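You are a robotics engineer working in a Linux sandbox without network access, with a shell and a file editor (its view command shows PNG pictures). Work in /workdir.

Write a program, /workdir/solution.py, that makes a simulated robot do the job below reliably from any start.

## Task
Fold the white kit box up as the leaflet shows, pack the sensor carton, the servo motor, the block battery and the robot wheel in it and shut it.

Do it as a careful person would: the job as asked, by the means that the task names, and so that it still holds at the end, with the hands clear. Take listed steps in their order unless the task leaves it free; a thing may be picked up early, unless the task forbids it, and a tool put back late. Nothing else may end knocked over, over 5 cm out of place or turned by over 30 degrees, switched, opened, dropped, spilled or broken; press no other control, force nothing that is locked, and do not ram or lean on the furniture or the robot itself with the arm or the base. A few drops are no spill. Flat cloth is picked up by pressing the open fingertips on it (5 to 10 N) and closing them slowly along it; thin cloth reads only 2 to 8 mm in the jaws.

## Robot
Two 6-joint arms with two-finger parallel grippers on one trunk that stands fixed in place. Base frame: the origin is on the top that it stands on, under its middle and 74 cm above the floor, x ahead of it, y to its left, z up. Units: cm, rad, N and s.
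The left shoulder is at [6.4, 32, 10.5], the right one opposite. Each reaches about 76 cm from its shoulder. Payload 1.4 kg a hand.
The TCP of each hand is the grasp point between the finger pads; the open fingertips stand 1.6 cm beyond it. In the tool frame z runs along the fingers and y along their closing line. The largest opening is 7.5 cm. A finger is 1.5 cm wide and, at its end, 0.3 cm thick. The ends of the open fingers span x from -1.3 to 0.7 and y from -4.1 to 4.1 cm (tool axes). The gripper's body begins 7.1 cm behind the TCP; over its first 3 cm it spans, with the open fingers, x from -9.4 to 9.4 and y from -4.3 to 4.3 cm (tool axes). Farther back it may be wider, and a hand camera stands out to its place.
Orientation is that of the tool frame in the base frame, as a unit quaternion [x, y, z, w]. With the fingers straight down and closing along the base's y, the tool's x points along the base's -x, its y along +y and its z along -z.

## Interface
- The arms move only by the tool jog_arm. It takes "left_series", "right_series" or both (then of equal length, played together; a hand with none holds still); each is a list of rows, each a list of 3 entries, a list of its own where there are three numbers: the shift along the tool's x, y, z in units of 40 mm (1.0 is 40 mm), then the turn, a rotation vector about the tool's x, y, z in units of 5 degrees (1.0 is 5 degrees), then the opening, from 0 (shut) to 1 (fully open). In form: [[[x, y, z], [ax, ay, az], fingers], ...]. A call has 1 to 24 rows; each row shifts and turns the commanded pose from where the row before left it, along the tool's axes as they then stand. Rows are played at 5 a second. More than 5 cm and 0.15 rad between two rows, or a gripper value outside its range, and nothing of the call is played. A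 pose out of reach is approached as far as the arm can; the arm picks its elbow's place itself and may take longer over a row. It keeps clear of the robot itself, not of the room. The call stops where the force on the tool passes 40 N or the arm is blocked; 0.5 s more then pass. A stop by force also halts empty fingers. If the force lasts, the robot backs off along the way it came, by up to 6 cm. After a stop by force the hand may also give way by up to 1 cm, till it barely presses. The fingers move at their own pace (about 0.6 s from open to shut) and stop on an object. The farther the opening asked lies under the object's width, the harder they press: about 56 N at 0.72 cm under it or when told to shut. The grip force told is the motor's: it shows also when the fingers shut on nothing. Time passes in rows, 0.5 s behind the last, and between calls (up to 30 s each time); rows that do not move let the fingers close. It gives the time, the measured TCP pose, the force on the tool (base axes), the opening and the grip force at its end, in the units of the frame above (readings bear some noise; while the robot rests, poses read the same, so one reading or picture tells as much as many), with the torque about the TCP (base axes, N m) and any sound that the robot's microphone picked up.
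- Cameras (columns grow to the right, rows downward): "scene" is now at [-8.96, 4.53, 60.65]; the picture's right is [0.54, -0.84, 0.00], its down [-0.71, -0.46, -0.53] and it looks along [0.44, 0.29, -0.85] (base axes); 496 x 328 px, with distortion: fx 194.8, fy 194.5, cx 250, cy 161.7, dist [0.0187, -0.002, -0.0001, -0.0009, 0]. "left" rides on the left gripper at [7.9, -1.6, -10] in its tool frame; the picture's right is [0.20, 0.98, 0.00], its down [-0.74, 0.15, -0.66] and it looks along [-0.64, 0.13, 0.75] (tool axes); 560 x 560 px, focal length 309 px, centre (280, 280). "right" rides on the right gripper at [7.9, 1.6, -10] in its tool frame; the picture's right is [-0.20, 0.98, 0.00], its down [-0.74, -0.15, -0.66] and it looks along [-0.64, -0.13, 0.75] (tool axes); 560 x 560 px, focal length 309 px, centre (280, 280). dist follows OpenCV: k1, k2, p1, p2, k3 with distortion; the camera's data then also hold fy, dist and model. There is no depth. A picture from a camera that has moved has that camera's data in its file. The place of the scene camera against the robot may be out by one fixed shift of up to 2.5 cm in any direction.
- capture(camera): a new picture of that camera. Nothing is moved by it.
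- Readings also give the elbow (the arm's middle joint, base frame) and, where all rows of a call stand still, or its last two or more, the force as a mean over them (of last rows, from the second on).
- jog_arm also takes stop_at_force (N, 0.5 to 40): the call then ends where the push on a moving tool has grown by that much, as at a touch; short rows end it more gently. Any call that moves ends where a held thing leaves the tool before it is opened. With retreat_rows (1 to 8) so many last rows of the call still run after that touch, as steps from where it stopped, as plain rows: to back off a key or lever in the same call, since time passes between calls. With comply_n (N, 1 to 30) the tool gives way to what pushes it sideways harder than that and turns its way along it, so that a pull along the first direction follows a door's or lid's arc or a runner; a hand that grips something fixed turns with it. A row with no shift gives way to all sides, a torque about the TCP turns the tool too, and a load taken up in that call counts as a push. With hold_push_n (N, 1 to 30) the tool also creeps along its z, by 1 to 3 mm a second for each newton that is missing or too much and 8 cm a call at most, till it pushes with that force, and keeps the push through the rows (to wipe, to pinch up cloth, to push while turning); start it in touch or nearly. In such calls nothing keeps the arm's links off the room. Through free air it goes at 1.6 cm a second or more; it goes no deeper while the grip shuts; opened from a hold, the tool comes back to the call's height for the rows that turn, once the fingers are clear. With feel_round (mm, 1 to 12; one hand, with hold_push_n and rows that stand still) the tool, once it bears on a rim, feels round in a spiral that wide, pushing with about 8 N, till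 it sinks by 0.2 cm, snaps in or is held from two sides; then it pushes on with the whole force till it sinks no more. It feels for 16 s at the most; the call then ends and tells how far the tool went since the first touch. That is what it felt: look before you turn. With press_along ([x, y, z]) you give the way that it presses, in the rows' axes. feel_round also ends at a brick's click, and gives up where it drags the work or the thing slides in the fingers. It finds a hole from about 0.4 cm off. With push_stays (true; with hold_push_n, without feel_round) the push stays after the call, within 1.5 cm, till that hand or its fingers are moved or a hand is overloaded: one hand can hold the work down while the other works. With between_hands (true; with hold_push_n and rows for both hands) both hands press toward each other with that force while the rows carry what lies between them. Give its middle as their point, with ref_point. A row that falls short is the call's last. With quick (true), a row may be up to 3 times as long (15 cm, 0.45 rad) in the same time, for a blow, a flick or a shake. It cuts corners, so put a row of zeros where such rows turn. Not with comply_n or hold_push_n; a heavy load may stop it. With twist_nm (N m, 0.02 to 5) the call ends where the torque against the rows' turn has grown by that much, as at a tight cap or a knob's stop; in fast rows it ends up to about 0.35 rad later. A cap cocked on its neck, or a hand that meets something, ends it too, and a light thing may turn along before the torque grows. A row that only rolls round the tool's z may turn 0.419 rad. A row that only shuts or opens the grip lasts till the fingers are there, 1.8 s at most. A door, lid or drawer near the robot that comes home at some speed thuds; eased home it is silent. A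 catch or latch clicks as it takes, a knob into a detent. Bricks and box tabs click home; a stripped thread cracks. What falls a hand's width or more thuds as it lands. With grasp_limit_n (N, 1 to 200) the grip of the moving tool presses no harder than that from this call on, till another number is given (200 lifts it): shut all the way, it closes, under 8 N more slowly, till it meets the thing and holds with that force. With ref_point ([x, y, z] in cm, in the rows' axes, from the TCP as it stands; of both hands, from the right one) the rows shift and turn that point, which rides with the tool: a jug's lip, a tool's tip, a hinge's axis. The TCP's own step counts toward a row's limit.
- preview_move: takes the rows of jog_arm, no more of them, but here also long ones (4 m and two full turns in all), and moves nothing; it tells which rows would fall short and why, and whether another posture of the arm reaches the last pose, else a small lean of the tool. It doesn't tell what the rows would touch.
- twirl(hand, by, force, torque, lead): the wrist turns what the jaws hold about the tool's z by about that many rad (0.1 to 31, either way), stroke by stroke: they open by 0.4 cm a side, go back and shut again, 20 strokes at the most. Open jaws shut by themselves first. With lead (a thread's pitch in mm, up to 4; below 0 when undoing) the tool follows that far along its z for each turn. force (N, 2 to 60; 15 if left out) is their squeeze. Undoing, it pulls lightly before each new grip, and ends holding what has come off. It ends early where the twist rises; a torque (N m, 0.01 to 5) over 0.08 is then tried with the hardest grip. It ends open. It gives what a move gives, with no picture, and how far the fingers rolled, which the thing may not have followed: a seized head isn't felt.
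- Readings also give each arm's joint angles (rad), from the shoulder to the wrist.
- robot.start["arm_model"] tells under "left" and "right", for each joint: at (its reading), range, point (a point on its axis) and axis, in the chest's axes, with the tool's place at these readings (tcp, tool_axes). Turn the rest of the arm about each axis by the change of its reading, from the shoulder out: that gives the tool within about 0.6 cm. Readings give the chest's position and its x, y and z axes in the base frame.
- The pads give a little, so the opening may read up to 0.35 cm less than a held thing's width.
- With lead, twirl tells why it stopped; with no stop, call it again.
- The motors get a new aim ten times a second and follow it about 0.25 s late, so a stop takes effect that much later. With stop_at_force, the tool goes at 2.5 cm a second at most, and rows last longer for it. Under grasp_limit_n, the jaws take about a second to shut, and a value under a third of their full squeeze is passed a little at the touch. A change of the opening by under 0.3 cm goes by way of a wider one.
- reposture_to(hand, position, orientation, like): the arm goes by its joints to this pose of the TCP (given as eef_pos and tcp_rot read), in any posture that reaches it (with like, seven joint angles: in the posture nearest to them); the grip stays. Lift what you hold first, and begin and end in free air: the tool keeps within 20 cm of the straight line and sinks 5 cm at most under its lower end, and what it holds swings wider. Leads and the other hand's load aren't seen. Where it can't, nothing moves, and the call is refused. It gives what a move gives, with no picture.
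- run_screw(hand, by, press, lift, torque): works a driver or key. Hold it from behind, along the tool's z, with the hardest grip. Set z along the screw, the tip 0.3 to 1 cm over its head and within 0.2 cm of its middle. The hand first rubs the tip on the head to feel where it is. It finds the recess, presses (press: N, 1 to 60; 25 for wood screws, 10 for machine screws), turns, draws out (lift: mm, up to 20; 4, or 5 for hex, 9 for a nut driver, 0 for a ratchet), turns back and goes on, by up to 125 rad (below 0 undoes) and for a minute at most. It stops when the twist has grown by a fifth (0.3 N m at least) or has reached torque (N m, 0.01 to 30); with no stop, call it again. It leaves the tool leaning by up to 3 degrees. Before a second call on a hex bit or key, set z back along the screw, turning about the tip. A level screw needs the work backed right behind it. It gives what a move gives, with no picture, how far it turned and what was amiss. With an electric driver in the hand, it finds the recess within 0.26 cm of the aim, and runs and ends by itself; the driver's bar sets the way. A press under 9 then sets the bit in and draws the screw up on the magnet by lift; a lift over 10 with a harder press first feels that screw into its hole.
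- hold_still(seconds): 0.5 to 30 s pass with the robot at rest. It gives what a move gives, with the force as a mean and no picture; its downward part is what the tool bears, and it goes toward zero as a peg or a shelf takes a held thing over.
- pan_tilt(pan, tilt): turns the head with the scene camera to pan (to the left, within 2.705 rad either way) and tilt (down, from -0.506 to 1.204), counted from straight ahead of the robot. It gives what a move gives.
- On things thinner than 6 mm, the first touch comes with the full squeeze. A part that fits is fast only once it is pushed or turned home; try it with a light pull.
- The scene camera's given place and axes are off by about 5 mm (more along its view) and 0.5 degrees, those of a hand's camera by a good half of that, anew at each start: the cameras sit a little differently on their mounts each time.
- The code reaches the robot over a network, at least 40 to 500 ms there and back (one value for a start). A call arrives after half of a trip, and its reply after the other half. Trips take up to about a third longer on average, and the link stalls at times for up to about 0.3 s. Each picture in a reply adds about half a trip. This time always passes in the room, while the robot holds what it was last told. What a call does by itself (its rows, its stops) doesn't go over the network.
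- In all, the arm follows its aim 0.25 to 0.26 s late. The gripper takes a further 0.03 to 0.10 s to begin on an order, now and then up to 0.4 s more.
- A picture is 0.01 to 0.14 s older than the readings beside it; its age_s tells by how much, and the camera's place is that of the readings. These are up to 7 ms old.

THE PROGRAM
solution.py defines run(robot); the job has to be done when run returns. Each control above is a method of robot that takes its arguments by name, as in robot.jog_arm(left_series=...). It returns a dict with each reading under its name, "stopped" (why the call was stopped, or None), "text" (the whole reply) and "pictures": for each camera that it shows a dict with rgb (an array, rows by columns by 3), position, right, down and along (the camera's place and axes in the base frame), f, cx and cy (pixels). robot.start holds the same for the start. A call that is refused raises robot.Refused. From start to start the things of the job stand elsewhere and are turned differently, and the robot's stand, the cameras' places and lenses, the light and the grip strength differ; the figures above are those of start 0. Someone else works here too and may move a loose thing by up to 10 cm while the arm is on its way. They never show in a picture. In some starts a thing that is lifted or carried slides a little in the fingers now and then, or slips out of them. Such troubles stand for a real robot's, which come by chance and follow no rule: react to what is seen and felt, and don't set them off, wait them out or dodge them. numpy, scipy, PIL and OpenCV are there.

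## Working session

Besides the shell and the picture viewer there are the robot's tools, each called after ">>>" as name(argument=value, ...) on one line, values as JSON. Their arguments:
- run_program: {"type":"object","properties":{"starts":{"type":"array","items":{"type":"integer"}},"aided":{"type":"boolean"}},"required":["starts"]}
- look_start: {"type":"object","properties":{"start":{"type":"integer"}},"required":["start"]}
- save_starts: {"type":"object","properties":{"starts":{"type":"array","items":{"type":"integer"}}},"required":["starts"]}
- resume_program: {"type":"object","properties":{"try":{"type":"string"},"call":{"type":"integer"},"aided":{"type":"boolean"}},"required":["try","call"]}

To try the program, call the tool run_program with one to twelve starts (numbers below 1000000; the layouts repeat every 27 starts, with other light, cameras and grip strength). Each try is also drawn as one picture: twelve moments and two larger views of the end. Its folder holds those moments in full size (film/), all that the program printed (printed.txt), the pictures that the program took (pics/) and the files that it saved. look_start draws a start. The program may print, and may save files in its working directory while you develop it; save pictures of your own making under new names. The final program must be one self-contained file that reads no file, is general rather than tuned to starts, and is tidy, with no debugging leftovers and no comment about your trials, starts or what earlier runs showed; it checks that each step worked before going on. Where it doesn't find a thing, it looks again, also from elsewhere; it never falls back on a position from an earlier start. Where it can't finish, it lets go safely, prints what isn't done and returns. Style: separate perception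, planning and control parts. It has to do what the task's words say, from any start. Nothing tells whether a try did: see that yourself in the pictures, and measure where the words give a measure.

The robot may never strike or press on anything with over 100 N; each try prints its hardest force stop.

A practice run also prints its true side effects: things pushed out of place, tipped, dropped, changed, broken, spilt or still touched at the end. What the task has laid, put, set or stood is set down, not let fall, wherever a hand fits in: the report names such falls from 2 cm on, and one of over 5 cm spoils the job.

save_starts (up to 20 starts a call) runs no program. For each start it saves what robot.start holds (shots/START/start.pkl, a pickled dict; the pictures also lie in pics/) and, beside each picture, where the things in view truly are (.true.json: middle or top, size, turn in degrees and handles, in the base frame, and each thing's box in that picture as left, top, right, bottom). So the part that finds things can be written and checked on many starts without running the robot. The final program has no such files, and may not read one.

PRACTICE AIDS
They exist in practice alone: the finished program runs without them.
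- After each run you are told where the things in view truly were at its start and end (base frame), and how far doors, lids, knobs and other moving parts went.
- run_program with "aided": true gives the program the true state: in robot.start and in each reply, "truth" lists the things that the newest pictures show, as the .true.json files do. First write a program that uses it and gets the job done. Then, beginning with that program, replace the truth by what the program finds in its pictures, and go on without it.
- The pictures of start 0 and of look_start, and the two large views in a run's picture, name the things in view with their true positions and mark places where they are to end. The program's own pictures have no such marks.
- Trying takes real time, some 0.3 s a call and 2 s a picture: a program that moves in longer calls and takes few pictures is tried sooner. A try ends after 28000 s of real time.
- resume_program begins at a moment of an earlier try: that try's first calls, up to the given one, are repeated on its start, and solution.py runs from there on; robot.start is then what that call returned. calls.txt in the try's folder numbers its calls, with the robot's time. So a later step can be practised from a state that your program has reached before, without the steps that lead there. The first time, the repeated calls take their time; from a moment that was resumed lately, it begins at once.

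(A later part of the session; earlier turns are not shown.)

```bash
cd /workdir; cat src/d_control.py src/e_job.py
```

```text
# ======================================================================================================
# Control
# ======================================================================================================

class Blocked(Exception):
    pass


class Arms:
    """Drives both arms to true poses, making up for the give and the friction of their joints."""

    def __init__(self, robot, estimate):
        self.robot, self.estimate, self.reading, self.clicks = robot, estimate, robot.start, 0
        self.aim, self.carrying = {hand: self.joints(hand) for hand in HANDS}, {}
        self.goal = dict(self.aim)
        self.lead = {hand: np.zeros(6) for hand in HANDS}
        self.opening = {hand: min(self.width(hand), FULL_OPENING) for hand in HANDS}

    def read_pose(self, hand):
        return np.array(self.reading[hand + '_eef_pos']), Rotation.from_quat(self.reading[hand + '_tcp_rot']).as_matrix()

    def joints(self, hand):
        return inverse(hand, *self.read_pose(hand))[0]

    def width(self, hand):
        return float(self.reading[hand + '_gripper_width'])

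    def pose(self, hand):
        return self.estimate.true_pose(hand, self.joints(hand))

    def push(self, hand, at):
        """The force that the hand exerts at a place, give or take the joints' friction."""
        J = jacobian(hand, self.joints(hand), at)[:3] / 100
        weights = 1 / (JOINT_LAG * JOINT_STIFFNESS)
        torques = (self.aim[hand] - self.joints(hand)) * JOINT_STIFFNESS
        return np.linalg.lstsq(J.T * weights[:, None], torques * weights, rcond=None)[0]

    def lag_and_give(self, hand, stop):
        """How far the hand is short of a stop, and how far the stop's force deflects it."""
        (p, R), J = self.pose(hand), jacobian(hand, self.joints(hand), stop.place)[:3]
        return stop.place - p - R @ stop.point, J @ (J.T @ stop.force / 100 / JOINT_STIFFNESS)

    def aims_for(self, hand, stops):
        aims = []
        for stop in stops:
            q = within_limits(hand, self.estimate.joints_for(hand, stop.tcp, stop.axes))
            self.lead[hand] = np.clip(self.lead[hand] + 3 * (q - self.goal[hand]), -JOINT_LAG, JOINT_LAG)
            self.goal[hand] = q
            load = jacobian(hand, q, stop.place)[:3].T @ stop.force / 100
            aims.append((q + self.lead[hand] + load / JOINT_STIFFNESS, stop.opening))
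        return aims

    def follow(self, paths, grip_limit=None):
        """Plays a path of stops, five a second, for one hand or for both together."""
        self.play({hand: self.aims_for(hand, stops) for hand, stops in paths.items()}, grip_limit)

    def travel(self, hand, waypoints, opening):
        """Goes through free air by way of these joint angles."""
        self.lead[hand] = np.clip(3 * (waypoints[-1] - ([self.goal[hand]] + waypoints)[-2]), -JOINT_LAG, JOINT_LAG)
        self.goal[hand] = waypoints[-1]
        self.play({hand: [(q, opening) for q in waypoints[:-1] + [waypoints[-1] + self.lead[hand]]]})

    def settle(self, hand, tolerance=0.12):
        """Works off what the joints' friction has left between the hand and its last stop."""
        for _ in range(3):
            error = self.goal[hand] - self.joints(hand)
            each = jacobian(hand, self.goal[hand], forward(hand, self.goal[hand])[0])[:3] * error
            if np.linalg.norm(each.sum(1)) < tolerance:
                return
            pulling = self.aim[hand] - self.joints(hand)
            lead = np.where(pulling * error > 0, np.clip(pulling, -1.5 * JOINT_LAG, 1.5 * JOINT_LAG), 0)
            lead = np.sign(error) * np.maximum(abs(lead), JOINT_LAG)
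            self.lead[hand] = np.where(np.linalg.norm(each, axis=0) > tolerance / 3, lead, self.aim[hand] - self.goal[hand])
            self.play({hand: [(self.goal[hand] + self.lead[hand], self.opening[hand])]})

    def rows_for(self, hand, aims):
        poses = [forward(hand, q) for q in [self.aim[hand]] + [q for q, _ in aims]]
        return [[((b - a) @ R / 4).tolist(), (to_rotvec(R.T @ S) / np.radians(5)).tolist(), float(np.clip(opening / FULL_OPENING, 0, 1))]
                for (a, R), (b, S), (_, opening) in zip(poses, poses[1:], aims)]

    def play(self, aims, grip_limit=None):
        count = max(map(len, aims.values()))
        last, fine = dict(self.aim), {hand: [] for hand in aims}
        for i in range(count):
            step = {hand: path[min(i, len(path) - 1)] for hand, path in aims.items()}
            step = {hand: (within_limits(hand, q), opening) for hand, (q, opening) in step.items()}
            n = max(rows_needed(hand, last[hand], q) for hand, (q, _) in step.items())
            for hand, (q, opening) in step.items():
                fine[hand] += [(last[hand] + (q - last[hand]) * (k + 1) / n, opening) for k in range(n)]
                last[hand] = q
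        for i in range(0, max(map(len, fine.values())), 24):
            part = {hand: path[i:i + 24] for hand, path in fine.items()}
            options = {hand + '_series': self.rows_for(hand, path) for hand, path in part.items()}
            if grip_limit is not None:
                options['grasp_limit_n'] = grip_limit
            self.reading = self.robot.jog_arm(**options)
            self.clicks += str(self.reading.get('heard')).count('click')
            for hand, path in part.items():
                self.aim[hand], self.opening[hand] = path[-1]
            stopped, held = self.reading['stopped'], {hand: [(self.aim[hand], self.opening[hand])] for hand in HANDS}
            short = [hand for hand in part if any(key.startswith(hand) and 'out of reach' in key for key in self.reading)]
            for hand in HANDS if stopped else short:
                self.aim[hand] = self.joints(hand)
            slipped = re.search(r'row (\d+).*left the tool', stopped or '')
            if slipped and not self.carrying:
                return self.play({**held, **{hand: path[i + int(slipped[1]) - 1:] for hand, path in fine.items()}})
            if stopped or short:
                self.goal.update({hand: self.aim[hand] for hand in (HANDS if stopped else short)})
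                raise Blocked(stopped or f'the {short[0]} hand does not reach there')

    def wait(self, seconds):
        self.reading = self.robot.hold_still(seconds=seconds)
        self.clicks += str(self.reading.get('heard')).count('click')


def rows_needed(hand, a, b):
    for n in itertools.count(1):
        p, R = forward(hand, np.linspace(a, b, n + 1))
        cosines = (np.einsum('nij,nij->n', R[1:], R[:-1]) - 1) / 2
        if np.linalg.norm(np.diff(p, axis=0), axis=1).max() < 4.5 and cosines.min() > np.cos(0.145):
            return n


# ======================================================================================================
# The job
# ======================================================================================================

class Failed(Exception):
    pass


PARKED = np.array([-0.1, -0.1, 1.6, 1.2, 1.57, 0])


class Job:
    def __init__(self, robot):
        self.robot, self.estimate = robot, Estimate()
        self.arms, self.room = Arms(robot, self.estimate), Room(self.estimate)
        self.planner = Planner(self.estimate, self.room)
        self.holding, self.parts, self.lifts = {}, {}, collections.Counter()

    @property
    def angles(self):
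        return self.estimate.angles

    def note(self, tag, hand=None):
        pass

    # --- looking ---

    def balls(self, hand):
        return arm_balls(hand, self.arms.joints(hand), self.arms.width(hand))

    def look(self, hand):
        view, q = View(self.robot.capture(camera=hand)['pictures'][hand]), self.arms.joints(hand)
        self.estimate.correct(view, hand, q)
        hide_own_hand(view, *self.arms.pose(hand), self.arms.width(hand))
        view.hide_balls(*self.balls(OTHER[hand]))
        self.view = view
        return self.estimate.fit_box(view, hand, q)

    def survey(self, hand, hinges=()):
        """Looks at the box from where these hinges, and its place, show best."""
        q = self.planner.viewpoint(hand, hinges, self.arms.goal[hand], self.balls(OTHER[hand]))
        if q is not None:
            self.go_to(hand, q, 0.0)
        return self.look(hand)

    # --- moving ---

    def on_box(self, stops):
        return [stop.seen_from(self.estimate.origin, self.estimate.heading) for stop in stops]

    def here(self, hand):
        p, R = self.estimate.true_pose(hand, self.arms.goal[hand])
        heading = self.estimate.heading
        return Stop((p - self.estimate.origin) @ heading, heading.T @ R, self.arms.opening[hand], np.zeros(3))

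    def follow(self, hand, stops, grip_limit=None):
        self.arms.follow({hand: self.on_box(stops)}, grip_limit)

    def glide(self, hand, stops, step=1.5):
        self.follow(hand, through([self.here(hand)] + stops, step))

    def steer(self, hand, stops):
        """Pushes card along an arc of stops. The aim stays just ahead of the hand, and the force grows till the card gives."""
        places, offset, share, at = np.array([stop.place for stop in stops]), np.zeros(3), 1.0, 0
        ahead = unit(np.gradient(places, axis=0))
        for _ in stops:
            part = stops[at + 1:at + 3]
            self.follow(hand, [stop.but(place=stop.place + offset, force=share * stop.force) for stop in part])
            lag, give = (vector @ self.estimate.heading for vector in self.arms.lag_and_give(hand, *self.on_box(part[-1:])))
            errors = places - (part[-1].place - lag)
            at = np.linalg.norm(errors[max(at - 2, 0):at + 6], axis=1).argmin() + max(at - 2, 0)
            self.note('steer %d/%d %.1f %s' % (at, len(stops), share, offset.round(1)), hand)
            if at > len(stops) - 3:
                break
            share = np.clip(share + lag @ ahead[at] / (abs(give @ ahead[at]) + 1), 0.4, 2.2)
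            offset = np.clip(0.9 * offset + 0.7 * (errors[at] - ahead[at] * (errors[at] @ ahead[at])), -1.5, 1.5)
        self.follow(hand, [stops[-1].but(place=stops[-1].place + offset, force=9 * unit(stops[-1].force))] * 2)

    def go_to(self, hand, q, opening):
        self.let_go(hand)
        width, margin = (FULL_OPENING, 3) if hand in self.arms.carrying else (max(opening, self.arms.width(hand)), 2)
        for _ in range(2):
            way = self.room.route(hand, self.arms.goal[hand], q, width, self.balls(OTHER[hand]), margin)
            if way is not None:
                return self.arms.travel(hand, way, opening)
            if OTHER[hand] in self.holding or q is PARKED:
                break
            self.park(OTHER[hand])
        raise Blocked(f'no free way for the {hand} arm')

    def fly(self, hand, stop):
        stop, = self.on_box([stop])
        self.go_to(hand, within_limits(hand, self.estimate.joints_for(hand, stop.tcp, stop.axes)), stop.opening)

    def park(self, hand):
        if np.abs(PARKED - self.arms.goal[hand]).max() > 0.01:
            self.go_to(hand, PARKED, self.arms.opening[hand])

    def hold(self, hand, stop):
        now = self.holding.get(hand)
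        if now is None or not np.allclose(now.tcp, stop.tcp) or not np.allclose(now.axes, stop.axes):
            self.let_go(OTHER[hand])
            self.park(OTHER[hand])
            self.fly(hand, way_into(stop)[0])
            self.glide(hand, way_into(stop)[1:])
        elif not np.allclose(now.force, stop.force):
            self.follow(hand, between(now, stop))
        self.holding[hand] = stop

    def let_go(self, hand):
        stop = self.holding.pop(hand, None)
        if stop is not None:
            self.follow(hand, through(way_into(stop)[::-1], 2))

    def withdraw(self):
        """Gets both hands off the card after a move has gone wrong."""
        for hand in sorted(HANDS, key=lambda hand: hand in self.holding):
            self.holding.pop(hand, None)
            for _ in range(3):
                now, width = self.here(hand), self.arms.width(hand)
                free = now.but(opening=min(width + 2.5, FULL_OPENING) if width > 0.15 and hand not in self.arms.carrying else now.opening)
                try:
                    if now.place[2] < 9:
                        self.follow(hand, [now.but(opening=free.opening)] * 3 + between(free, from_above(free, 9)), 200)
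                    break
                except Blocked:
                    continue
        self.estimate.box_may_have_moved(0.6, 0.04)

    def begin(self, task):
        """Picks a hand and an option for a task, sets the other hand, and brings the first one to the card."""
        worth, choice = self.planner.choose(task)
        if choice is None:
            raise Failed('the hands do not reach it')
        hand, option, hold = choice
        self.choice = worth, hand, option
        if hold is None:
            self.let_go(hand)
            self.park(OTHER[hand])
        else:
            self.hold(OTHER[hand], hold)
        approach, *legs = task.legs(*option)
        self.fly(hand, approach[0])
        self.look(hand)
        self.glide(hand, approach)
        self.arms.settle(hand)
        self.note('ready', hand)
        return hand, legs

    def end(self, hand, leave, expected):
        self.follow(hand, leave, 200)
        self.estimate.box_may_have_moved(0.3, 0.01)
        for name, (angle, spread) in expected.items():
            self.estimate.expect(name, angle, spread)
        self.survey(hand, expected)
        self.note('left', hand)

    def slide(self, way):
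        """Slides the box along a way, or along as much of it as one grip allows."""
        for count in np.unique(np.linspace(len(way), 1, 7).astype(int))[::-1]:
            task = Slide(self.angles, way[:count])
            if self.planner.choose(task)[0] > -0.3:
                break
        hand, (grip, carry, leave) = self.begin(task)
        self.follow(hand, grip, 40)
        self.note('gripped', hand)
        self.follow(hand, carry)
        self.follow(hand, leave, 200)
        self.estimate.x[36:] += self.estimate.heading @ task.poses[-1]
        self.estimate.box_may_have_moved(0.6, 0.04)
        self.estimate.expect(self.choice[2][0], 88, 4)
        self.survey(hand)
        self.note('slid', hand)

    def make_room(self, tasks):
        """Slides the box to where the first of these tasks, and as many as can be of the next ones, can be done."""
        if self.planner.worth_at(self.estimate.x[36:], tasks[:1]):
            return
        moves, best = Moves(self.estimate, self.room), (0, None)
        for tried, node in enumerate(itertools.islice(moves.promising(tasks), 60)):
            worths = self.planner.worth_at(moves.poses[node], tasks)
            merit = len(worths) + min(worths, default=0) / 2
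            best = max(best, (merit, node), key=lambda pair: pair[0])
            if best[0] > len(tasks) + 0.25 - tried / 15 and best[1] is not None:
                break
        goal = best[1]
        self.note('goal %s %.1f %d' % (goal and moves.poses[goal] * [1, 1, 57.3], best[0], tried))
        if goal is None:
            raise Failed('there is no place on the table where the hands reach it')
        for _ in range(6):
            self.slide(moves.way_to(goal))
            moves = Moves(self.estimate, self.room)
            if moves.apart(moves.now, moves.poses[goal]) < 1.5:
                return

    # --- folding ---

    def lift_edge(self, task):
        task.press, squeeze = task.EFFORTS[self.lifts[task.name] % len(task.EFFORTS)]
        self.lifts[task.name] += 1
        hand, (down, touch, firm, lift, leave) = self.begin(task)
        self.follow(hand, down)
        self.follow(hand, touch, 10)
        self.follow(hand, firm)
        self.follow(hand, firm[-1:], squeeze)
        self.note('touch', hand)
        self.follow(hand, lift)
        self.note('lifted', hand)
        self.end(hand, leave, task.outcome)

    def bend(self, task):
        """Follows a task's arc, and keeps the card bent for a while so that it springs back less."""
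        hand, (*closer, arc, leave) = self.begin(task)
        for leg in closer:
            self.follow(hand, leg)
        (self.steer if closer else self.follow)(hand, arc)
        self.note('bent', hand)
        if task.dwell:
            self.arms.wait(task.dwell)
            self.note('held', hand)
        self.end(hand, leave, task.outcome)

    def square(self, task):
        hand, (grip, _, leave) = self.begin(task)
        self.follow(hand, grip * 3, 40)
        self.arms.wait(4)
        self.note('gripped', hand)
        self.end(hand, leave, task.outcome)

    def roll_front(self, task):
        hand, (arc, shut) = self.begin(task)
        option, clicks = self.choice[2], self.arms.clicks
        self.follow(hand, arc)
        self.note('bent', hand)
        self.follow(hand, shut * 2, 200)
        self.note('shut', hand)
        pinch = shut[0]
        for _ in range(3):
            if self.arms.clicks > clicks or not 0.6 < self.arms.width(hand) < 1.6:
                break
            pinch = self.latch_front(hand, pinch, task.sequel(hand, option))
        latched = self.arms.clicks > clicks
        free = pinch.but(opening=3.0 if latched else FULL_OPENING)
        self.end(hand, [free] * 3 + between(free, from_above(free, 8), 2),
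                 task.outcome if latched else {'front wall': (55, 15), 'wall top': (30, 15), 'inner wall': (65, 15)})

    def latch_front(self, hand, pinch, task):
        """Presses the wall top down with the other hand; the pinch is eased meanwhile, so that the inner wall can sink."""
        other, clicks = OTHER[hand], self.arms.clicks
        self.let_go(other)
        self.park(other)
        choice = self.planner.choose(task)[1]
        if choice is None:
            return pinch
        better, (hover, above, last, press) = task.pinch(*choice[1]), way_into(choice[2])
        if not np.allclose(better.axes, pinch.axes):
            self.follow(hand, [pinch.but(opening=2.0)] * 2 + between(pinch.but(opening=2.0), better.but(opening=2.0), 0.7))
            self.follow(hand, [better] * 3)
        self.holding[hand], eased = better, better.but(opening=self.arms.width(hand) + 0.4)
        self.fly(other, hover)
        self.glide(other, [above])
        self.arms.settle(other)
        self.follow(other, [last])
        self.note('top', other)
        for force in (12, 22, 28):
            press = press.but(force=-force * (Z + 0.2 * X))
            self.follow(other, between(last, press))
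            last = press
            if force > 20:
                rocked = better.but(axes=turn(Y, -0.2) @ better.axes)
                self.follow(hand, [eased] * 3 + [better] * 3)
                self.note('eased', hand)
                if force > 25 and self.arms.clicks < clicks + 2:
                    self.follow(hand, between(better, rocked, 1, 0.04) + [rocked.but(opening=eased.opening)] * 2 + [eased] * 2 + [better] * 3)
                    self.note('rocked', hand)
        self.holding = {other: press}
        self.park(other)
        return better

    def lift_lid(self, task):
        hand, (grip, lift, leave) = self.begin(task)
        self.follow(hand, grip, 15)
        self.follow(hand, lift)
        self.note('bent', hand)
        self.end(hand, leave, task.outcome)

    def shut_lid(self, task):
        hand, (arc, lower, press, leave) = self.begin(task)
        self.follow(hand, arc)
        self.note('bent', hand)
        self.park(OTHER[hand])
        self.note('alone', hand)
        self.follow(hand, lower)
        self.note('lowered', hand)
        self.follow(hand, press)
        self.note('pressed', hand)
        self.end(hand, leave, task.outcome)

    def perform(self, task):
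        actions = {EdgeLift: self.lift_edge, Overbend: self.bend, EarFold: self.bend, Square: self.square,
                   FrontRoll: self.roll_front, LidLift: self.lift_lid, LidSwing: self.bend, LidShut: self.shut_lid}
        actions[type(task)](task)

    def attempt(self, action, *arguments):
        """Does an action; where an arm is stopped on the way, it frees the hands and looks at the box anew."""
        try:
            action(*arguments)
        except Blocked as trouble:
            self.note('BLOCKED ' + str(trouble)[:80])
            self.withdraw()
            self.survey(self.choice[1])

    def fold_stage(self, stages):
        """Does the first of these stages; the later ones count where the box has to be moved."""
        (names, kinds), tries = stages[0], collections.Counter()
        while names_due := [name for name in names if any(kind.due(self.angles, name, tries[name]) for kind in kinds)]:
            plans = [list(itertools.islice(agenda(self.angles, stages, name, tries), 4)) for name in names_due]
            tasks = next((plan for plan in plans if self.planner.worth_at(self.estimate.x[36:], plan[:1])), None)
            name = (tasks or plans[0])[0].name
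            tries[name if tasks else 'moves'] += 1
            if max(tries.values()) > 6 * len(kinds) + 2:
                raise Failed(f'the {name} does not stay folded')
            self.note(f'== {type(tasks[0]).__name__ if tasks else "move"} {name}')
            if tasks:
                self.attempt(self.perform, tasks[0])
            else:
                self.attempt(self.make_room, plans[0])

    # --- packing ---

    def pack(self, name):
        self.let_go('left')
        self.let_go('right')
        part = self.parts[name]
        others = [other for other in self.parts.values() if other is not part]
        tasks = [Pack(self.angles, part, hand, self.planner.grips(hand, part, others)) for hand in HANDS]
        task = max(tasks, key=lambda task: (self.planner.choose(task)[0], len(task.options)))
        if self.planner.choose(task)[1] is None:
            return self.make_room([task])
        self.choice = worth, hand, option = self.planner.choose(task)[0], *self.planner.choose(task)[1][:2]
        self.park(OTHER[hand])
        grip = self.at_part(part, option)
        self.fly(hand, from_above(grip, 9))
        part = self.parts[name] = self.see_part(hand, part)
        grip = self.at_part(part, option)
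        self.glide(hand, [from_above(grip, 5), grip.shifted(2.2 * Z)])
        self.arms.settle(hand)
        self.glide(hand, [grip], 0.7)
        self.note('ready', hand)
        shut = grip.but(opening=part.across(option[0]) - 1.2)
        self.follow(hand, [shut] * 3, 25)
        self.note('taken', hand)
        if abs(self.arms.width(hand) + 0.1 - part.across(option[0])) > 0.5:
            raise Blocked(f'the {name} is not between the fingers')
        self.arms.carrying[hand] = part
        self.glide(hand, [from_above(shut, Pack.HEIGHT)])
        approach, down, leave = task.legs(*option)
        self.fly(hand, approach[0])
        self.look(hand)
        self.glide(hand, approach)
        self.arms.settle(hand)
        self.follow(hand, down)
        self.note('down', hand)
        del self.arms.carrying[hand]
        self.follow(hand, leave[:-1] + between(*leave[-2:], 1.5), 200)
        del self.parts[name]

    def at_part(self, part, option):
        heading = self.estimate.heading
        return part.grip(*option[:2]).seen_from((part.place - self.estimate.origin) @ heading, heading.T @ part.axes)
```

```bash
cd /workdir; cat dev/harness.py exp/f1.py; cat tools/selfcol.py
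```

```text
# ---------------------------------------------------------------- development harness
import pickle, time
np.set_printoptions(precision=2, suppress=True, linewidth=170)
RESUME = None
SHORT = {'bottom': 'b', 'front wall': 'FW', 'wall top': 'WT', 'inner wall': 'IW', 'back wall': 'BW', 'lid': 'LID', 'flap': 'FL'}
TRUE = {'front wall': 'front wall', 'wall top': 'wall top', 'inner wall': 'inner wall', 'back wall': 'back wall', 'lid': 'lid', 'flap': 'lid flap'}
for s_, n_ in ((1, 'right'), (-1, 'left')):
    for k_, t_, a_ in (('side', 'side', 'S'), ('front ear', 'front ear', 'fe'), ('back ear', 'back ear', 'be'), ('wing', 'lid wing', 'W')):
        TRUE[k_, s_] = n_ + ' ' + t_; SHORT[k_, s_] = a_ + '+-'[s_ < 0]

class Rec:
    def __init__(self, robot):
        self.r = robot; self.start = robot.start; self.Refused = robot.Refused; self.log = [('start', {}, dict(robot.start))]; self.states = {}
    def __getattr__(self, n):
        def f(**k):
            out = getattr(self.r, n)(**k); self.log.append((n, k, dict(out)))
            for key in out:
                if 'out of reach' in key or 'heard' in key: print('  !', key, out[key])
            return out
        return f

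class Dev(Job):
    CHEAT = True; CONTACTS = 0; VIEW = (20, 25, (0, 0, 3), 44); SHOW = ()
    def __init__(self, robot, sim=None):
        Job.__init__(self, robot); self.sim = sim; self.E = self.estimate; self.mem = {}; self.ims = []; self.shown = {}; self.seen = {}; self.choice = None
        if RESUME:
            st = pickle.loads(bytes.fromhex(RESUME)); vars(self.E).update(st['E']); vars(self.arms).update(st['arms']); self.mem = st['mem']
            self.holding = {h: Stop(**v) for h, v in st.get('holding', {}).items()}
        if 'solids' in self.mem: pass
        elif not sim or hasattr(sim, 'truth'):
            self.mem['solids'] = {}
            for n, t in (sim.truth if sim else self.things()).items():
                if n in ('kit tray', 'kit box leaflet'):
                    a, b = t['size'][:2]; R = turn(Z, np.radians(t['yaw'])); c = np.array([*t['centre'][:2], 0])
                    self.mem['solids'][n] = [c + R @ [i * a / 2, j * b / 2 * (1 if z == 0 or n == 'kit tray' else .1), z] for i in (1, -1) for j in (1, -1) for z in (0, 2.4 if n == 'kit tray' else 26.5)]
        self.room.solids = {n: Solid(c) for n, c in self.mem.get('solids', {}).items()}
        self.room.walls = np.array([[0, -1, 45.]]); self.room.table_edges = np.array([[-1, 0, 47.]])
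        if RESUME: pass
        elif sim: self.look('left')
        else:
            b = self.things()['white kit box']; self.E.place_box([*b['centre'][:2], np.radians(b['yaw'] - 90)], .5, .02)
    def mark(self, name):
        if self.sim: return
        self.robot.states[name] = (len(self.robot.log) - 1, pickle.dumps(dict(E={k: v for k, v in vars(self.E).items() if k != 'last_fit'}, mem=self.mem,
            holding={h: vars(s) for h, s in self.holding.items()}, arms={k: v for k, v in vars(self.arms).items() if k not in ('robot', 'estimate', 'reading')})))
    def things(self): return {t['name'].replace('white kit box ', ''): t for t in self.robot.log[-1][2].get('truth', [])}
    def true_angles(self):
        if self.sim: A = self.sim.angles(); return {k: A[v] for k, v in TRUE.items()}
        T = self.things(); self.seen.update({k: T[v]['now'] for k, v in TRUE.items() if v in T}); return self.seen
    def look(self, hand):
        if self.sim:
            o, B = self.sim.true_box(); self.E.place_box([*o[:2], np.arctan2(B[1, 0], B[0, 0])], .1, .01); self.E.angles.update(self.true_angles())
            self.E.angle_spread = {k: 0.7 for k in HINGES}; return True
        before = {k: v for k, v in vars(self.E).items() if k != 'last_fit'}; before = pickle.dumps(before)
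        ok = Job.look(self, hand); f = self.E.last_fit; T = self.true_angles()
        self.robot.states.setdefault('looks', []).append((len(self.robot.log) - 1, hand, before, dict(T)))
        off = ' '.join('%s%.0f~%.0f(%.0f)' % (SHORT[k], self.angles[k], self.E.angle_spread[k], a) for k, a in T.items() if abs(a - self.angles[k]) > 2.5)
        if off or not ok: print('  look', hand[0], ok, f and (int(f['matched'].sum()), len(f['matched'])), off)
        if self.CHEAT: self.E.angles.update(T)
        return ok
    STEP = 0
    def follow(self, hand, stops, grip_limit=None):
        if not self.STEP or len(stops) < 14 or grip_limit: return Job.follow(self, hand, stops, grip_limit)
        for i in range(0, len(stops), self.STEP): Job.follow(self, hand, stops[i:i + self.STEP]); self.note('step', hand)
    def tip(self, hand, finger=0):
        p, R = self.arms.pose(hand); return (p + R @ fingertip(finger, self.arms.width(hand)) - self.E.origin) @ self.E.heading
    def note(self, tag, hand=None):
        if tag.startswith('steer') and int(tag.split()[1].split('/')[0])%4: return
        out = '%-7s t%.0f ' % (tag, self.arms.reading['time'])
        if tag == 'ready' and self.choice:
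            out += '[%.1f %s %s] ' % (self.choice[0], self.choice[1][0], ' '.join(str(np.round(o, 1)[:2] if isinstance(o, np.ndarray) else SHORT.get(o, o)) for o in self.choice[2]))
            for h, s in self.holding.items(): out += 'hold %s lean %.0f ' % (s.place[:2], np.degrees(np.arccos(-s.axes[2, 2])))
        elif hand:
            t = self.tip(hand); out += '%s F%s w%.2f ' % (t.round(1), (self.arms.push(hand, self.E.origin + self.E.heading @ t) @ self.E.heading).round(0), self.arms.width(hand))
        if tag in ('touch', 'lifted'): out += '%s %s g%.0f ' % (self.tip(hand, 1).round(1), self.tip(hand, -1).round(1), self.arms.reading[hand + '_gripper_force'])
        A = dict(self.true_angles()); out += ' '.join('%s%.0f' % (SHORT[k] + '=', a) for k, a in A.items() if abs(a - self.shown.get(k, 0)) > 1.4)
        self.shown.update({k: a for k, a in A.items() if abs(a - self.shown.get(k, 0)) > 1.4})
        if self.sim:
            o, B = self.sim.true_box(); m = (o - self.E.origin) @ self.E.heading; a = np.degrees(to_rotvec(B @ self.E.heading.T))
            if np.abs(m).max() > .15 or np.abs(a).max() > 1: out += ' box %s %s' % (m.round(1), a.round(0))
            if self.sim.hits: out += ' HITS %s' % self.sim.hits; self.sim.hits = {}
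            if self.CONTACTS: out += ' | ' + ', '.join('%s/%s %.0f' % (a, b, f) for (a, b), f in self.sim.contacts().items() if f > self.CONTACTS and 'table' not in a + b and 'bottom' not in a + b).replace('right', 'r').replace('left', 'l').replace('finger', 'f')
            if tag in self.SHOW: self.ims.append(self.sim.render(*self.VIEW, label=tag))
        elif 'white kit box' in self.things():
            b = self.things()['white kit box']; b = (b['centre'], b['yaw'], b['tilt'])
            if b != self.shown.get('box'): out += ' box %s %s t%s' % b; self.shown['box'] = b
        print(out)
    def calibrate(self, hand, count=6):
        rng = np.random.default_rng(1); q = rng.uniform([-1.4, -.6, .9, -.3, .6, -1.9], [1.5, 1., 2.5, 1.45, 2.5, 1.9], (120000, 6)); p, R = forward(hand, q)
        eye = p + R @ CAMERA_PLACE[hand]; t = np.einsum('nij,ni->nj', R @ CAMERA_AXES[hand], self.E.origin - eye)
        ok = (p[:, 2] > 6) & (p[:, 2] < 14) & (R[:, 2, 2] < -.6) & (p[:, 0] > 8) & (p[:, 0] < 38) & (t[:, 2] > 5) & (abs(t[:, 0] / t[:, 2]) < .3) & (abs(t[:, 1] / t[:, 2] + .4) < .2) & (np.linalg.norm(t, axis=1) < 32)
        q, eye = q[ok][:400], eye[ok][:400]; ok = self.room.clearance(hand, q, 7.5, self.balls(OTHER[hand]), []) > 2.9; q, eye = q[ok][:150], eye[ok][:150]; H = [self.E.observation(hand, a, b) for a, b in zip(q, eye)]; P = self.E.covariance; N = np.diag(self.E.PICTURE_SPREAD ** 2) * 2
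        T = np.vstack([self.E.observation(hand, a, forward(hand, a)[0])[:3] for a in q]); T = T.T @ T; chosen = []
        for _ in range(count):
            after = [P - P @ h.T @ np.linalg.solve(h @ P @ h.T + N, h @ P) for h in H]; i = int(np.argmin([(T * a).sum() for a in after])); P = after[i]; chosen.append(q[i])
        greys = []
        for a in sorted(chosen, key=lambda a: a[5]):
            self.go_to(hand, a, 7.5); self.look(hand); greys.append(self.view.rgb.mean(2).astype(np.float32))
        v = View(self.robot.log[-1][2]['pictures'][hand]); e = camera_seat_error(np.percentile(greys, 70, axis=0).astype(np.float32), v, *self.arms.read_pose(hand)); print('seat', e)
        if e is not None: self.E.camera_seat[hand] = e

def run(robot):
    rec = Rec(robot)
    try: main(Dev(rec))
    finally:
        pickle.dump(rec.log, open('log.pkl', 'wb')); pickle.dump(rec.states, open('states.pkl', 'wb'))

def why(d, task, top=3):
    out = []; P = d.planner; panels = raised_panels([task.still])
    for cost, option, stops in task.paths:
        tcp, axes, opening, force = (np.array([getattr(s, k) for s in stops]) for k in ('tcp', 'axes', 'opening', 'force'))
        for hand in HANDS:
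            q, m = P.reach(hand, tcp, axes, force); c, r = arm_balls(hand, q, opening); k = BLADE_BALLS
            g = [m, d.room.fixed_clearance(c[0, :, k:], r[k:]), body_clearance(hand, c, r).min(0), d.room.box_clearance(c[0, :, task.touching:], r[task.touching:], panels)]
            out.append((round(min(x.min() for x in g), 1), hand, option, [(round(float(x.min()), 1), int(x.argmin())) for x in g], len(stops), q[0, m.argmin()]))
    for o in sorted(out, key=lambda o: -o[0])[:top]: print(*o)

def _truth_part(d, name):
    for _, _, r in d.robot.log[::-1]:
        for t in r.get('truth', []):
            if t['name'] == name: return Part(name, [*t['centre'][:2], 0.4 if t['centre'][2] - t['size'][2] / 2 > .2 else 0], np.radians(t['yaw'] + (0 if t['size'][0] >= t['size'][1] else 90)))
def _see_part(d, hand, part):
    if d.sim: return part
    d.robot.capture(camera=hand); return _truth_part(d, part.name)
Dev.see_part = _see_part
SIM=dict(box=(25.6,-11.7,101),angles={'right side':88,'left side':88,'right front ear':90,'left front ear':90,'right back ear':88,'left back ear':88,'front wall':90,'wall top':90,'inner wall':90,'right lid wing':100,'left lid wing':100,'lid flap':100,'back wall':0},catch=True)
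def main(d):
    import sys; sys.stdout=sys.stdout if d.sim else open('out.txt','w',1)
    import os; start=int(os.getcwd().split('start')[-1]) if not d.sim else 0
    if not d.sim:
        d.parts={n:_truth_part(d,n) for n in PARTS}; d.room.table_edges=np.array([[-1,0,47. if start%27==6 else 41.]])
    elif 9 in ARG: ARG.remove(9); d.parts={n:Part(n,[*p,0.4],np.radians(y)) for n,p,y in (('sensor carton',(29.9,18.9),-109),('servo motor',(21.8,22.3),-118),('block battery',(25.2,30.4),-107),('robot wheel',(33.1,27.1),-113))}
    def scan(pans):
        for pan in [] if d.sim else pans:
            r=d.robot.pan_tilt(pan=pan,tilt=1.05)
            if 'scene' not in r.get('pictures',{}): d.robot.capture(camera='scene')
    scan((2.2,1.1,0,-1.1,-2.2))
    for h in HANDS: d.park(h)
    scan((-.7,.7,0))
    if not d.sim:
        for h in HANDS: d.calibrate(h,5); d.park(h)
    d.mark('cal')
    S=list(STAGES)

    if d.sim: S=[S[i] for i in ARG if i<9]
    import traceback
    def guard(f,*a):
        try: f(*a); return True
        except Exception as e:
            print('STOP',repr(e)[:150],[(f.name,f.lineno) for f in traceback.extract_tb(e.__traceback__)][-4:]); return False
    bad=0
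    for i in range(len(S)):
        if not guard(d.fold_stage,S[i:]):
            bad+=1; guard(d.withdraw)
            if i<3 or bad>1: return
        d.mark('stage%d'%i); scan((0,))
    for n in [] if d.sim else list(d.parts):
        for _ in range(4):
            if n in d.parts: print('== pack',n); guard(d.attempt,d.pack,n)
    d.mark('packed'); scan((0,))
    if (not d.sim or 6 in ARG) and not bad: guard(d.fold_stage,[(('lid',),(LidShut,))]); d.mark('shut')
    for h in HANDS: guard(d.park,h)
    d.arms.wait(20); scan((0,)); d.note('end'); guard(d.survey,'left')
import sys,re,glob; sys.path.insert(0,'/workdir/tools')
from lib import *
def cmd_paths(log):
    """commanded joint poses for each row of each jog call"""
    aim={h:(np.array(log[0][2][h+'_eef_pos']),Rotation.from_quat(log[0][2][h+'_tcp_rot']).as_matrix()) for h in HANDS}; op={h:7.5 for h in HANDS}; prev=log[0][2]
    for i,(n,k,r) in enumerate(log):
        if n!='jog_arm': continue
        N=max(len(k.get(h+'_series',[])) for h in HANDS); rows=[]
        for j in range(N):
            for h in HANDS:
                if h+'_series' in k:
                    s,w,o=k[h+'_series'][j]; p,R=aim[h]; aim[h]=(p+R@np.array(s)*4,R@from_rotvec(np.radians(5)*np.array(w))); op[h]=o*7.5
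            rows.append({h:(inverse(h,*aim[h])[0],op[h]) for h in HANDS})
        msg={h:r[key] for h in HANDS for key in r if key.startswith(h) and 'out of reach' in key}
        meas={h:(np.array(r[h+'_eef_pos']),Rotation.from_quat(r[h+'_tcp_rot']).as_matrix()) for h in HANDS}
        yield i,rows,msg,r,k,meas
        for h in HANDS:
            if r['stopped'] or h in msg: aim[h]=meas[h]
NAMES=['f%d'%(i//2) for i in range(20)]+['h%d'%i for i in range(11)]+['w0','w1']+['fa%d'%i for i in range(6)]+['ua%d'%i for i in range(5)]
if __name__=='__main__':
  for run in sys.argv[1:]:
    log,_=load(run); seen=0
    for i,rows,msg,r,k,meas in cmd_paths(log):
        for h,m in msg.items():
            j=int(re.search(r'row (\d+)',m)[1])-1; row=rows[j]
            a=arm_balls(h,*row[h]); b=arm_balls(OTHER[h],*row[OTHER[h]]); D=np.linalg.norm(a[0][:,None]-b[0],axis=2)-a[1][:,None]-b[1]; u,v=np.unravel_index(D.argmin(),D.shape)
            mast=np.linalg.norm(a[0][:,:2],axis=1)-MAST_RADIUS-a[1]
            if j>0 or 0: print(run[4:],i,h[0],j+1,len(rows),re.sub(r'.*would meet (the )?','',m)[:32],'mut %.1f %s/%s'%(D.min(),NAMES[u],NAMES[v]),'mast %.1f %s'%(mast.min(),NAMES[mast.argmin()]),a[0][mast.argmin()].round(0),'body %.1f'%body_clearance(h,*a))
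```

```bash
cd /workdir; ls runs | tail -12; cat tools/lib.py; python3 tools/selfcol.py runs/041_* 2>&1 | awk '!s[$1$3$4$7$8$9$10$11$12]++' | head -50
```

```text
040_start22
040_start23
040_start5
040_start6
041_start10
041_start12
041_start22
041_start23
041_start3
041_start4
041_start5
041_start6
import os; os.environ["OMP_NUM_THREADS"]=os.environ["OPENBLAS_NUM_THREADS"]="1"
import glob,pickle
_src=''.join(open(f).read() for f in sorted(glob.glob('/workdir/src/[a-e]_*.py'))+['/workdir/dev/harness.py']); open('/tmp/libsrc.py','w').write(_src)
exec(compile(_src,'/tmp/libsrc.py','exec'))
def load(run):
    d=glob.glob('/workdir/runs/%s'%run)[0]; return pickle.load(open(d+'/log.pkl','rb')),pickle.load(open(d+'/states.pkl','rb'))
def estimate_at(states,call):
    E=Estimate(); c=[l for l in states['looks'] if l[0]>=call] or states['looks'][-1:]; vars(E).update(pickle.loads(c[0][2])); return E
def show(log,states,calls):
    for i in calls:
        n,k,r=log[i]
        if 'time' not in r: print(i,n,k); continue
        E=estimate_at(states,i); o=''
        for h in HANDS:
            if h+'_series' not in k and n=='jog_arm' and not r['stopped']: continue
            q=inverse(h,np.array(r[h+'_eef_pos']),Rotation.from_quat(r[h+'_tcp_rot']).as_matrix())[0]; p,R=E.true_pose(h,q)
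            o+=' %s n%d tip%s F%s w%.2f g%.0f'%(h[0],len(k.get(h+'_series',[])),((p+R@fingertip(0,0)-E.origin)@E.heading).round(2),(np.array(r[h+'_ft_force'])@E.heading).round(0),r[h+'_gripper_width'],r[h+'_gripper_force'])
        print(i,n[:3],'t%.1f'%r['time'],o,r.get('heard') or '',(r['stopped'] or '')[:200])
Traceback (most recent call last):
  File "/workdir/tools/selfcol.py", line 22, in <module>
    log,_=load(run); seen=0
          ~~~~^^^^^
  File "/workdir/tools/lib.py", line 6, in load
    d=glob.glob('/workdir/runs/%s'%run)[0]; return pickle.load(open(d+'/log.pkl','rb')),pickle.load(open(d+'/states.pkl','rb'))
      ~~~~~~~~~~~~~~~~~~~~~~~~~~~~~~~~~^^^
IndexError: list index out of range
```

```bash
cd /workdir; python3 tools/selfcol.py $(cd runs; ls -d 041_*) 2>&1 | awk '!s[$1$3$7$8$9$10$11$12$13]++' | head -60; python3 - <<'E'
import sys; sys.path.insert(0,'tools')
from lib import *
seen=set()
for run in ['041_start3','041_start22','041_start4','041_start6','041_start12']:
    log,_=load(run)
    for n,k,r in log:
        for key in r:
            if 'out of reach' in key:
                m=re.sub(r'\d+','N',r[key])
                if m not in seen: seen.add(m); print(key,r[key])
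E
```

```text
start12 356 l 5 13 other arm; short by 0.1 cm and 0 mut -1.9 w0/ua2 mast 2.7 fa4 [10.  3. 27.] body 2.7
start12 357 r 2 8 other arm; short by 0.8 cm and 0 mut -0.7 ua2/w0 mast 21.8 f0 [ 24. -11.   3.] body 11.6
start22 101 l 3 9 other arm; short by 1.1 cm and 0 mut 0.0 w0/ua2 mast 1.8 fa4 [ 9.  3. 28.] body 1.8
start22 106 l 7 9 robot's body; short by 1.8 cm an mut -0.2 w0/ua3 mast 2.0 fa4 [10.  2. 26.] body 2.0
start22 112 l 5 9 robot's body; short by 0.8 cm an mut -0.3 w0/ua2 mast 1.9 fa4 [ 9.  3. 27.] body 1.9
start22 117 l 6 9 robot's body; short by 2.5 cm an mut 0.2 w0/ua3 mast 2.0 fa4 [10.  3. 26.] body 2.0
start22 128 l 4 10 other arm; short by 1.4 cm and 0 mut 0.0 w0/ua2 mast 2.0 fa4 [ 9.  3. 28.] body 2.0
start3 131 l 6 6 other arm; short by 1.3 cm and 0 mut 1.8 f6/ua4 mast 2.7 fa3 [10.  3. 28.] body 2.7
start3 152 l 6 6 other arm; short by 1.0 cm and 0 mut 1.9 f6/ua4 mast 2.8 fa3 [10.  3. 28.] body 2.8
start3 164 l 4 11 other arm; short by 1.2 cm and 0 mut 2.2 f6/ua4 mast 2.7 fa3 [10.  3. 30.] body 2.7
start3 175 l 5 6 other arm; short by 0.8 cm and 0 mut 2.1 f6/ua4 mast 2.8 fa3 [10.  3. 29.] body 2.8
start3 323 l 3 15 other arm; short by 1.7 cm and 0 mut 3.4 w0/fa5 mast 4.7 fa1 [13.  0. 38.] body 4.7
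start3 337 l 9 19 other arm; short by 0.3 cm and 0 mut -0.5 w0/ua1 mast 3.5 fa3 [11.  3. 30.] body 3.5
start4 259 r 8 9 other arm; short by 0.8 cm and 0 mut -0.7 h1/w0 mast 22.0 fa5 [  2. -30.  36.] body 4.3
start4 273 r 8 9 other arm; short by 0.5 cm and 0 mut -0.6 h1/w0 mast 21.9 fa5 [  2. -30.  36.] body 4.2
start4 315 l 5 13 other arm; short by 0.2 cm and 0 mut -1.4 w0/ua2 mast 3.1 fa4 [11.  2. 26.] body 3.1
start4 353 r 15 16 other arm; short by 0.4 cm and 0 mut -1.0 ua2/w0 mast 22.8 ua4 [  8. -30.  10.] body 15.1
start4 358 l 3 5 other arm; short by 0.6 cm and 0 mut 1.7 w0/fa5 mast 5.1 fa3 [13.  3. 34.] body 5.1
start6 373 l 6 9 robot's body; short by 1.8 cm an mut 0.4 w0/ua3 mast 2.1 fa4 [10.  3. 26.] body 2.1
start6 379 l 5 9 robot's body; short by 0.8 cm an mut 0.7 w0/ua2 mast 2.2 fa4 [10.  3. 27.] body 2.2
start6 384 l 5 9 robot's body; short by 0.7 cm an mut 0.7 w0/ua2 mast 2.2 fa4 [10.  3. 27.] body 2.2
start6 389 l 5 9 robot's body; short by 0.6 cm an mut 0.7 w0/ua2 mast 2.2 fa4 [10.  3. 27.] body 2.2
start6 399 l 5 9 robot's body; short by 0.4 cm an mut 0.7 w0/ua2 mast 2.2 fa4 [10.  3. 27.] body 2.2
start6 405 l 5 9 robot's body; short by 0.9 cm an mut 0.7 w0/ua2 mast 2.2 fa4 [10.  3. 27.] body 2.2
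left hand out of reach, approached as far as the arm can row 6 (row 6: the arm would meet the other arm; short by 1.3 cm and 0.0 rad)
left hand out of reach, approached as far as the arm can row 7 (row 7: the arm would meet the robot's body; short by 1.8 cm and 0.052 rad)
left hand out of reach, approached as far as the arm can row 1 (row 1: the arm can't take that pose from this posture; short by 0.0 cm and 0.07 rad)
```

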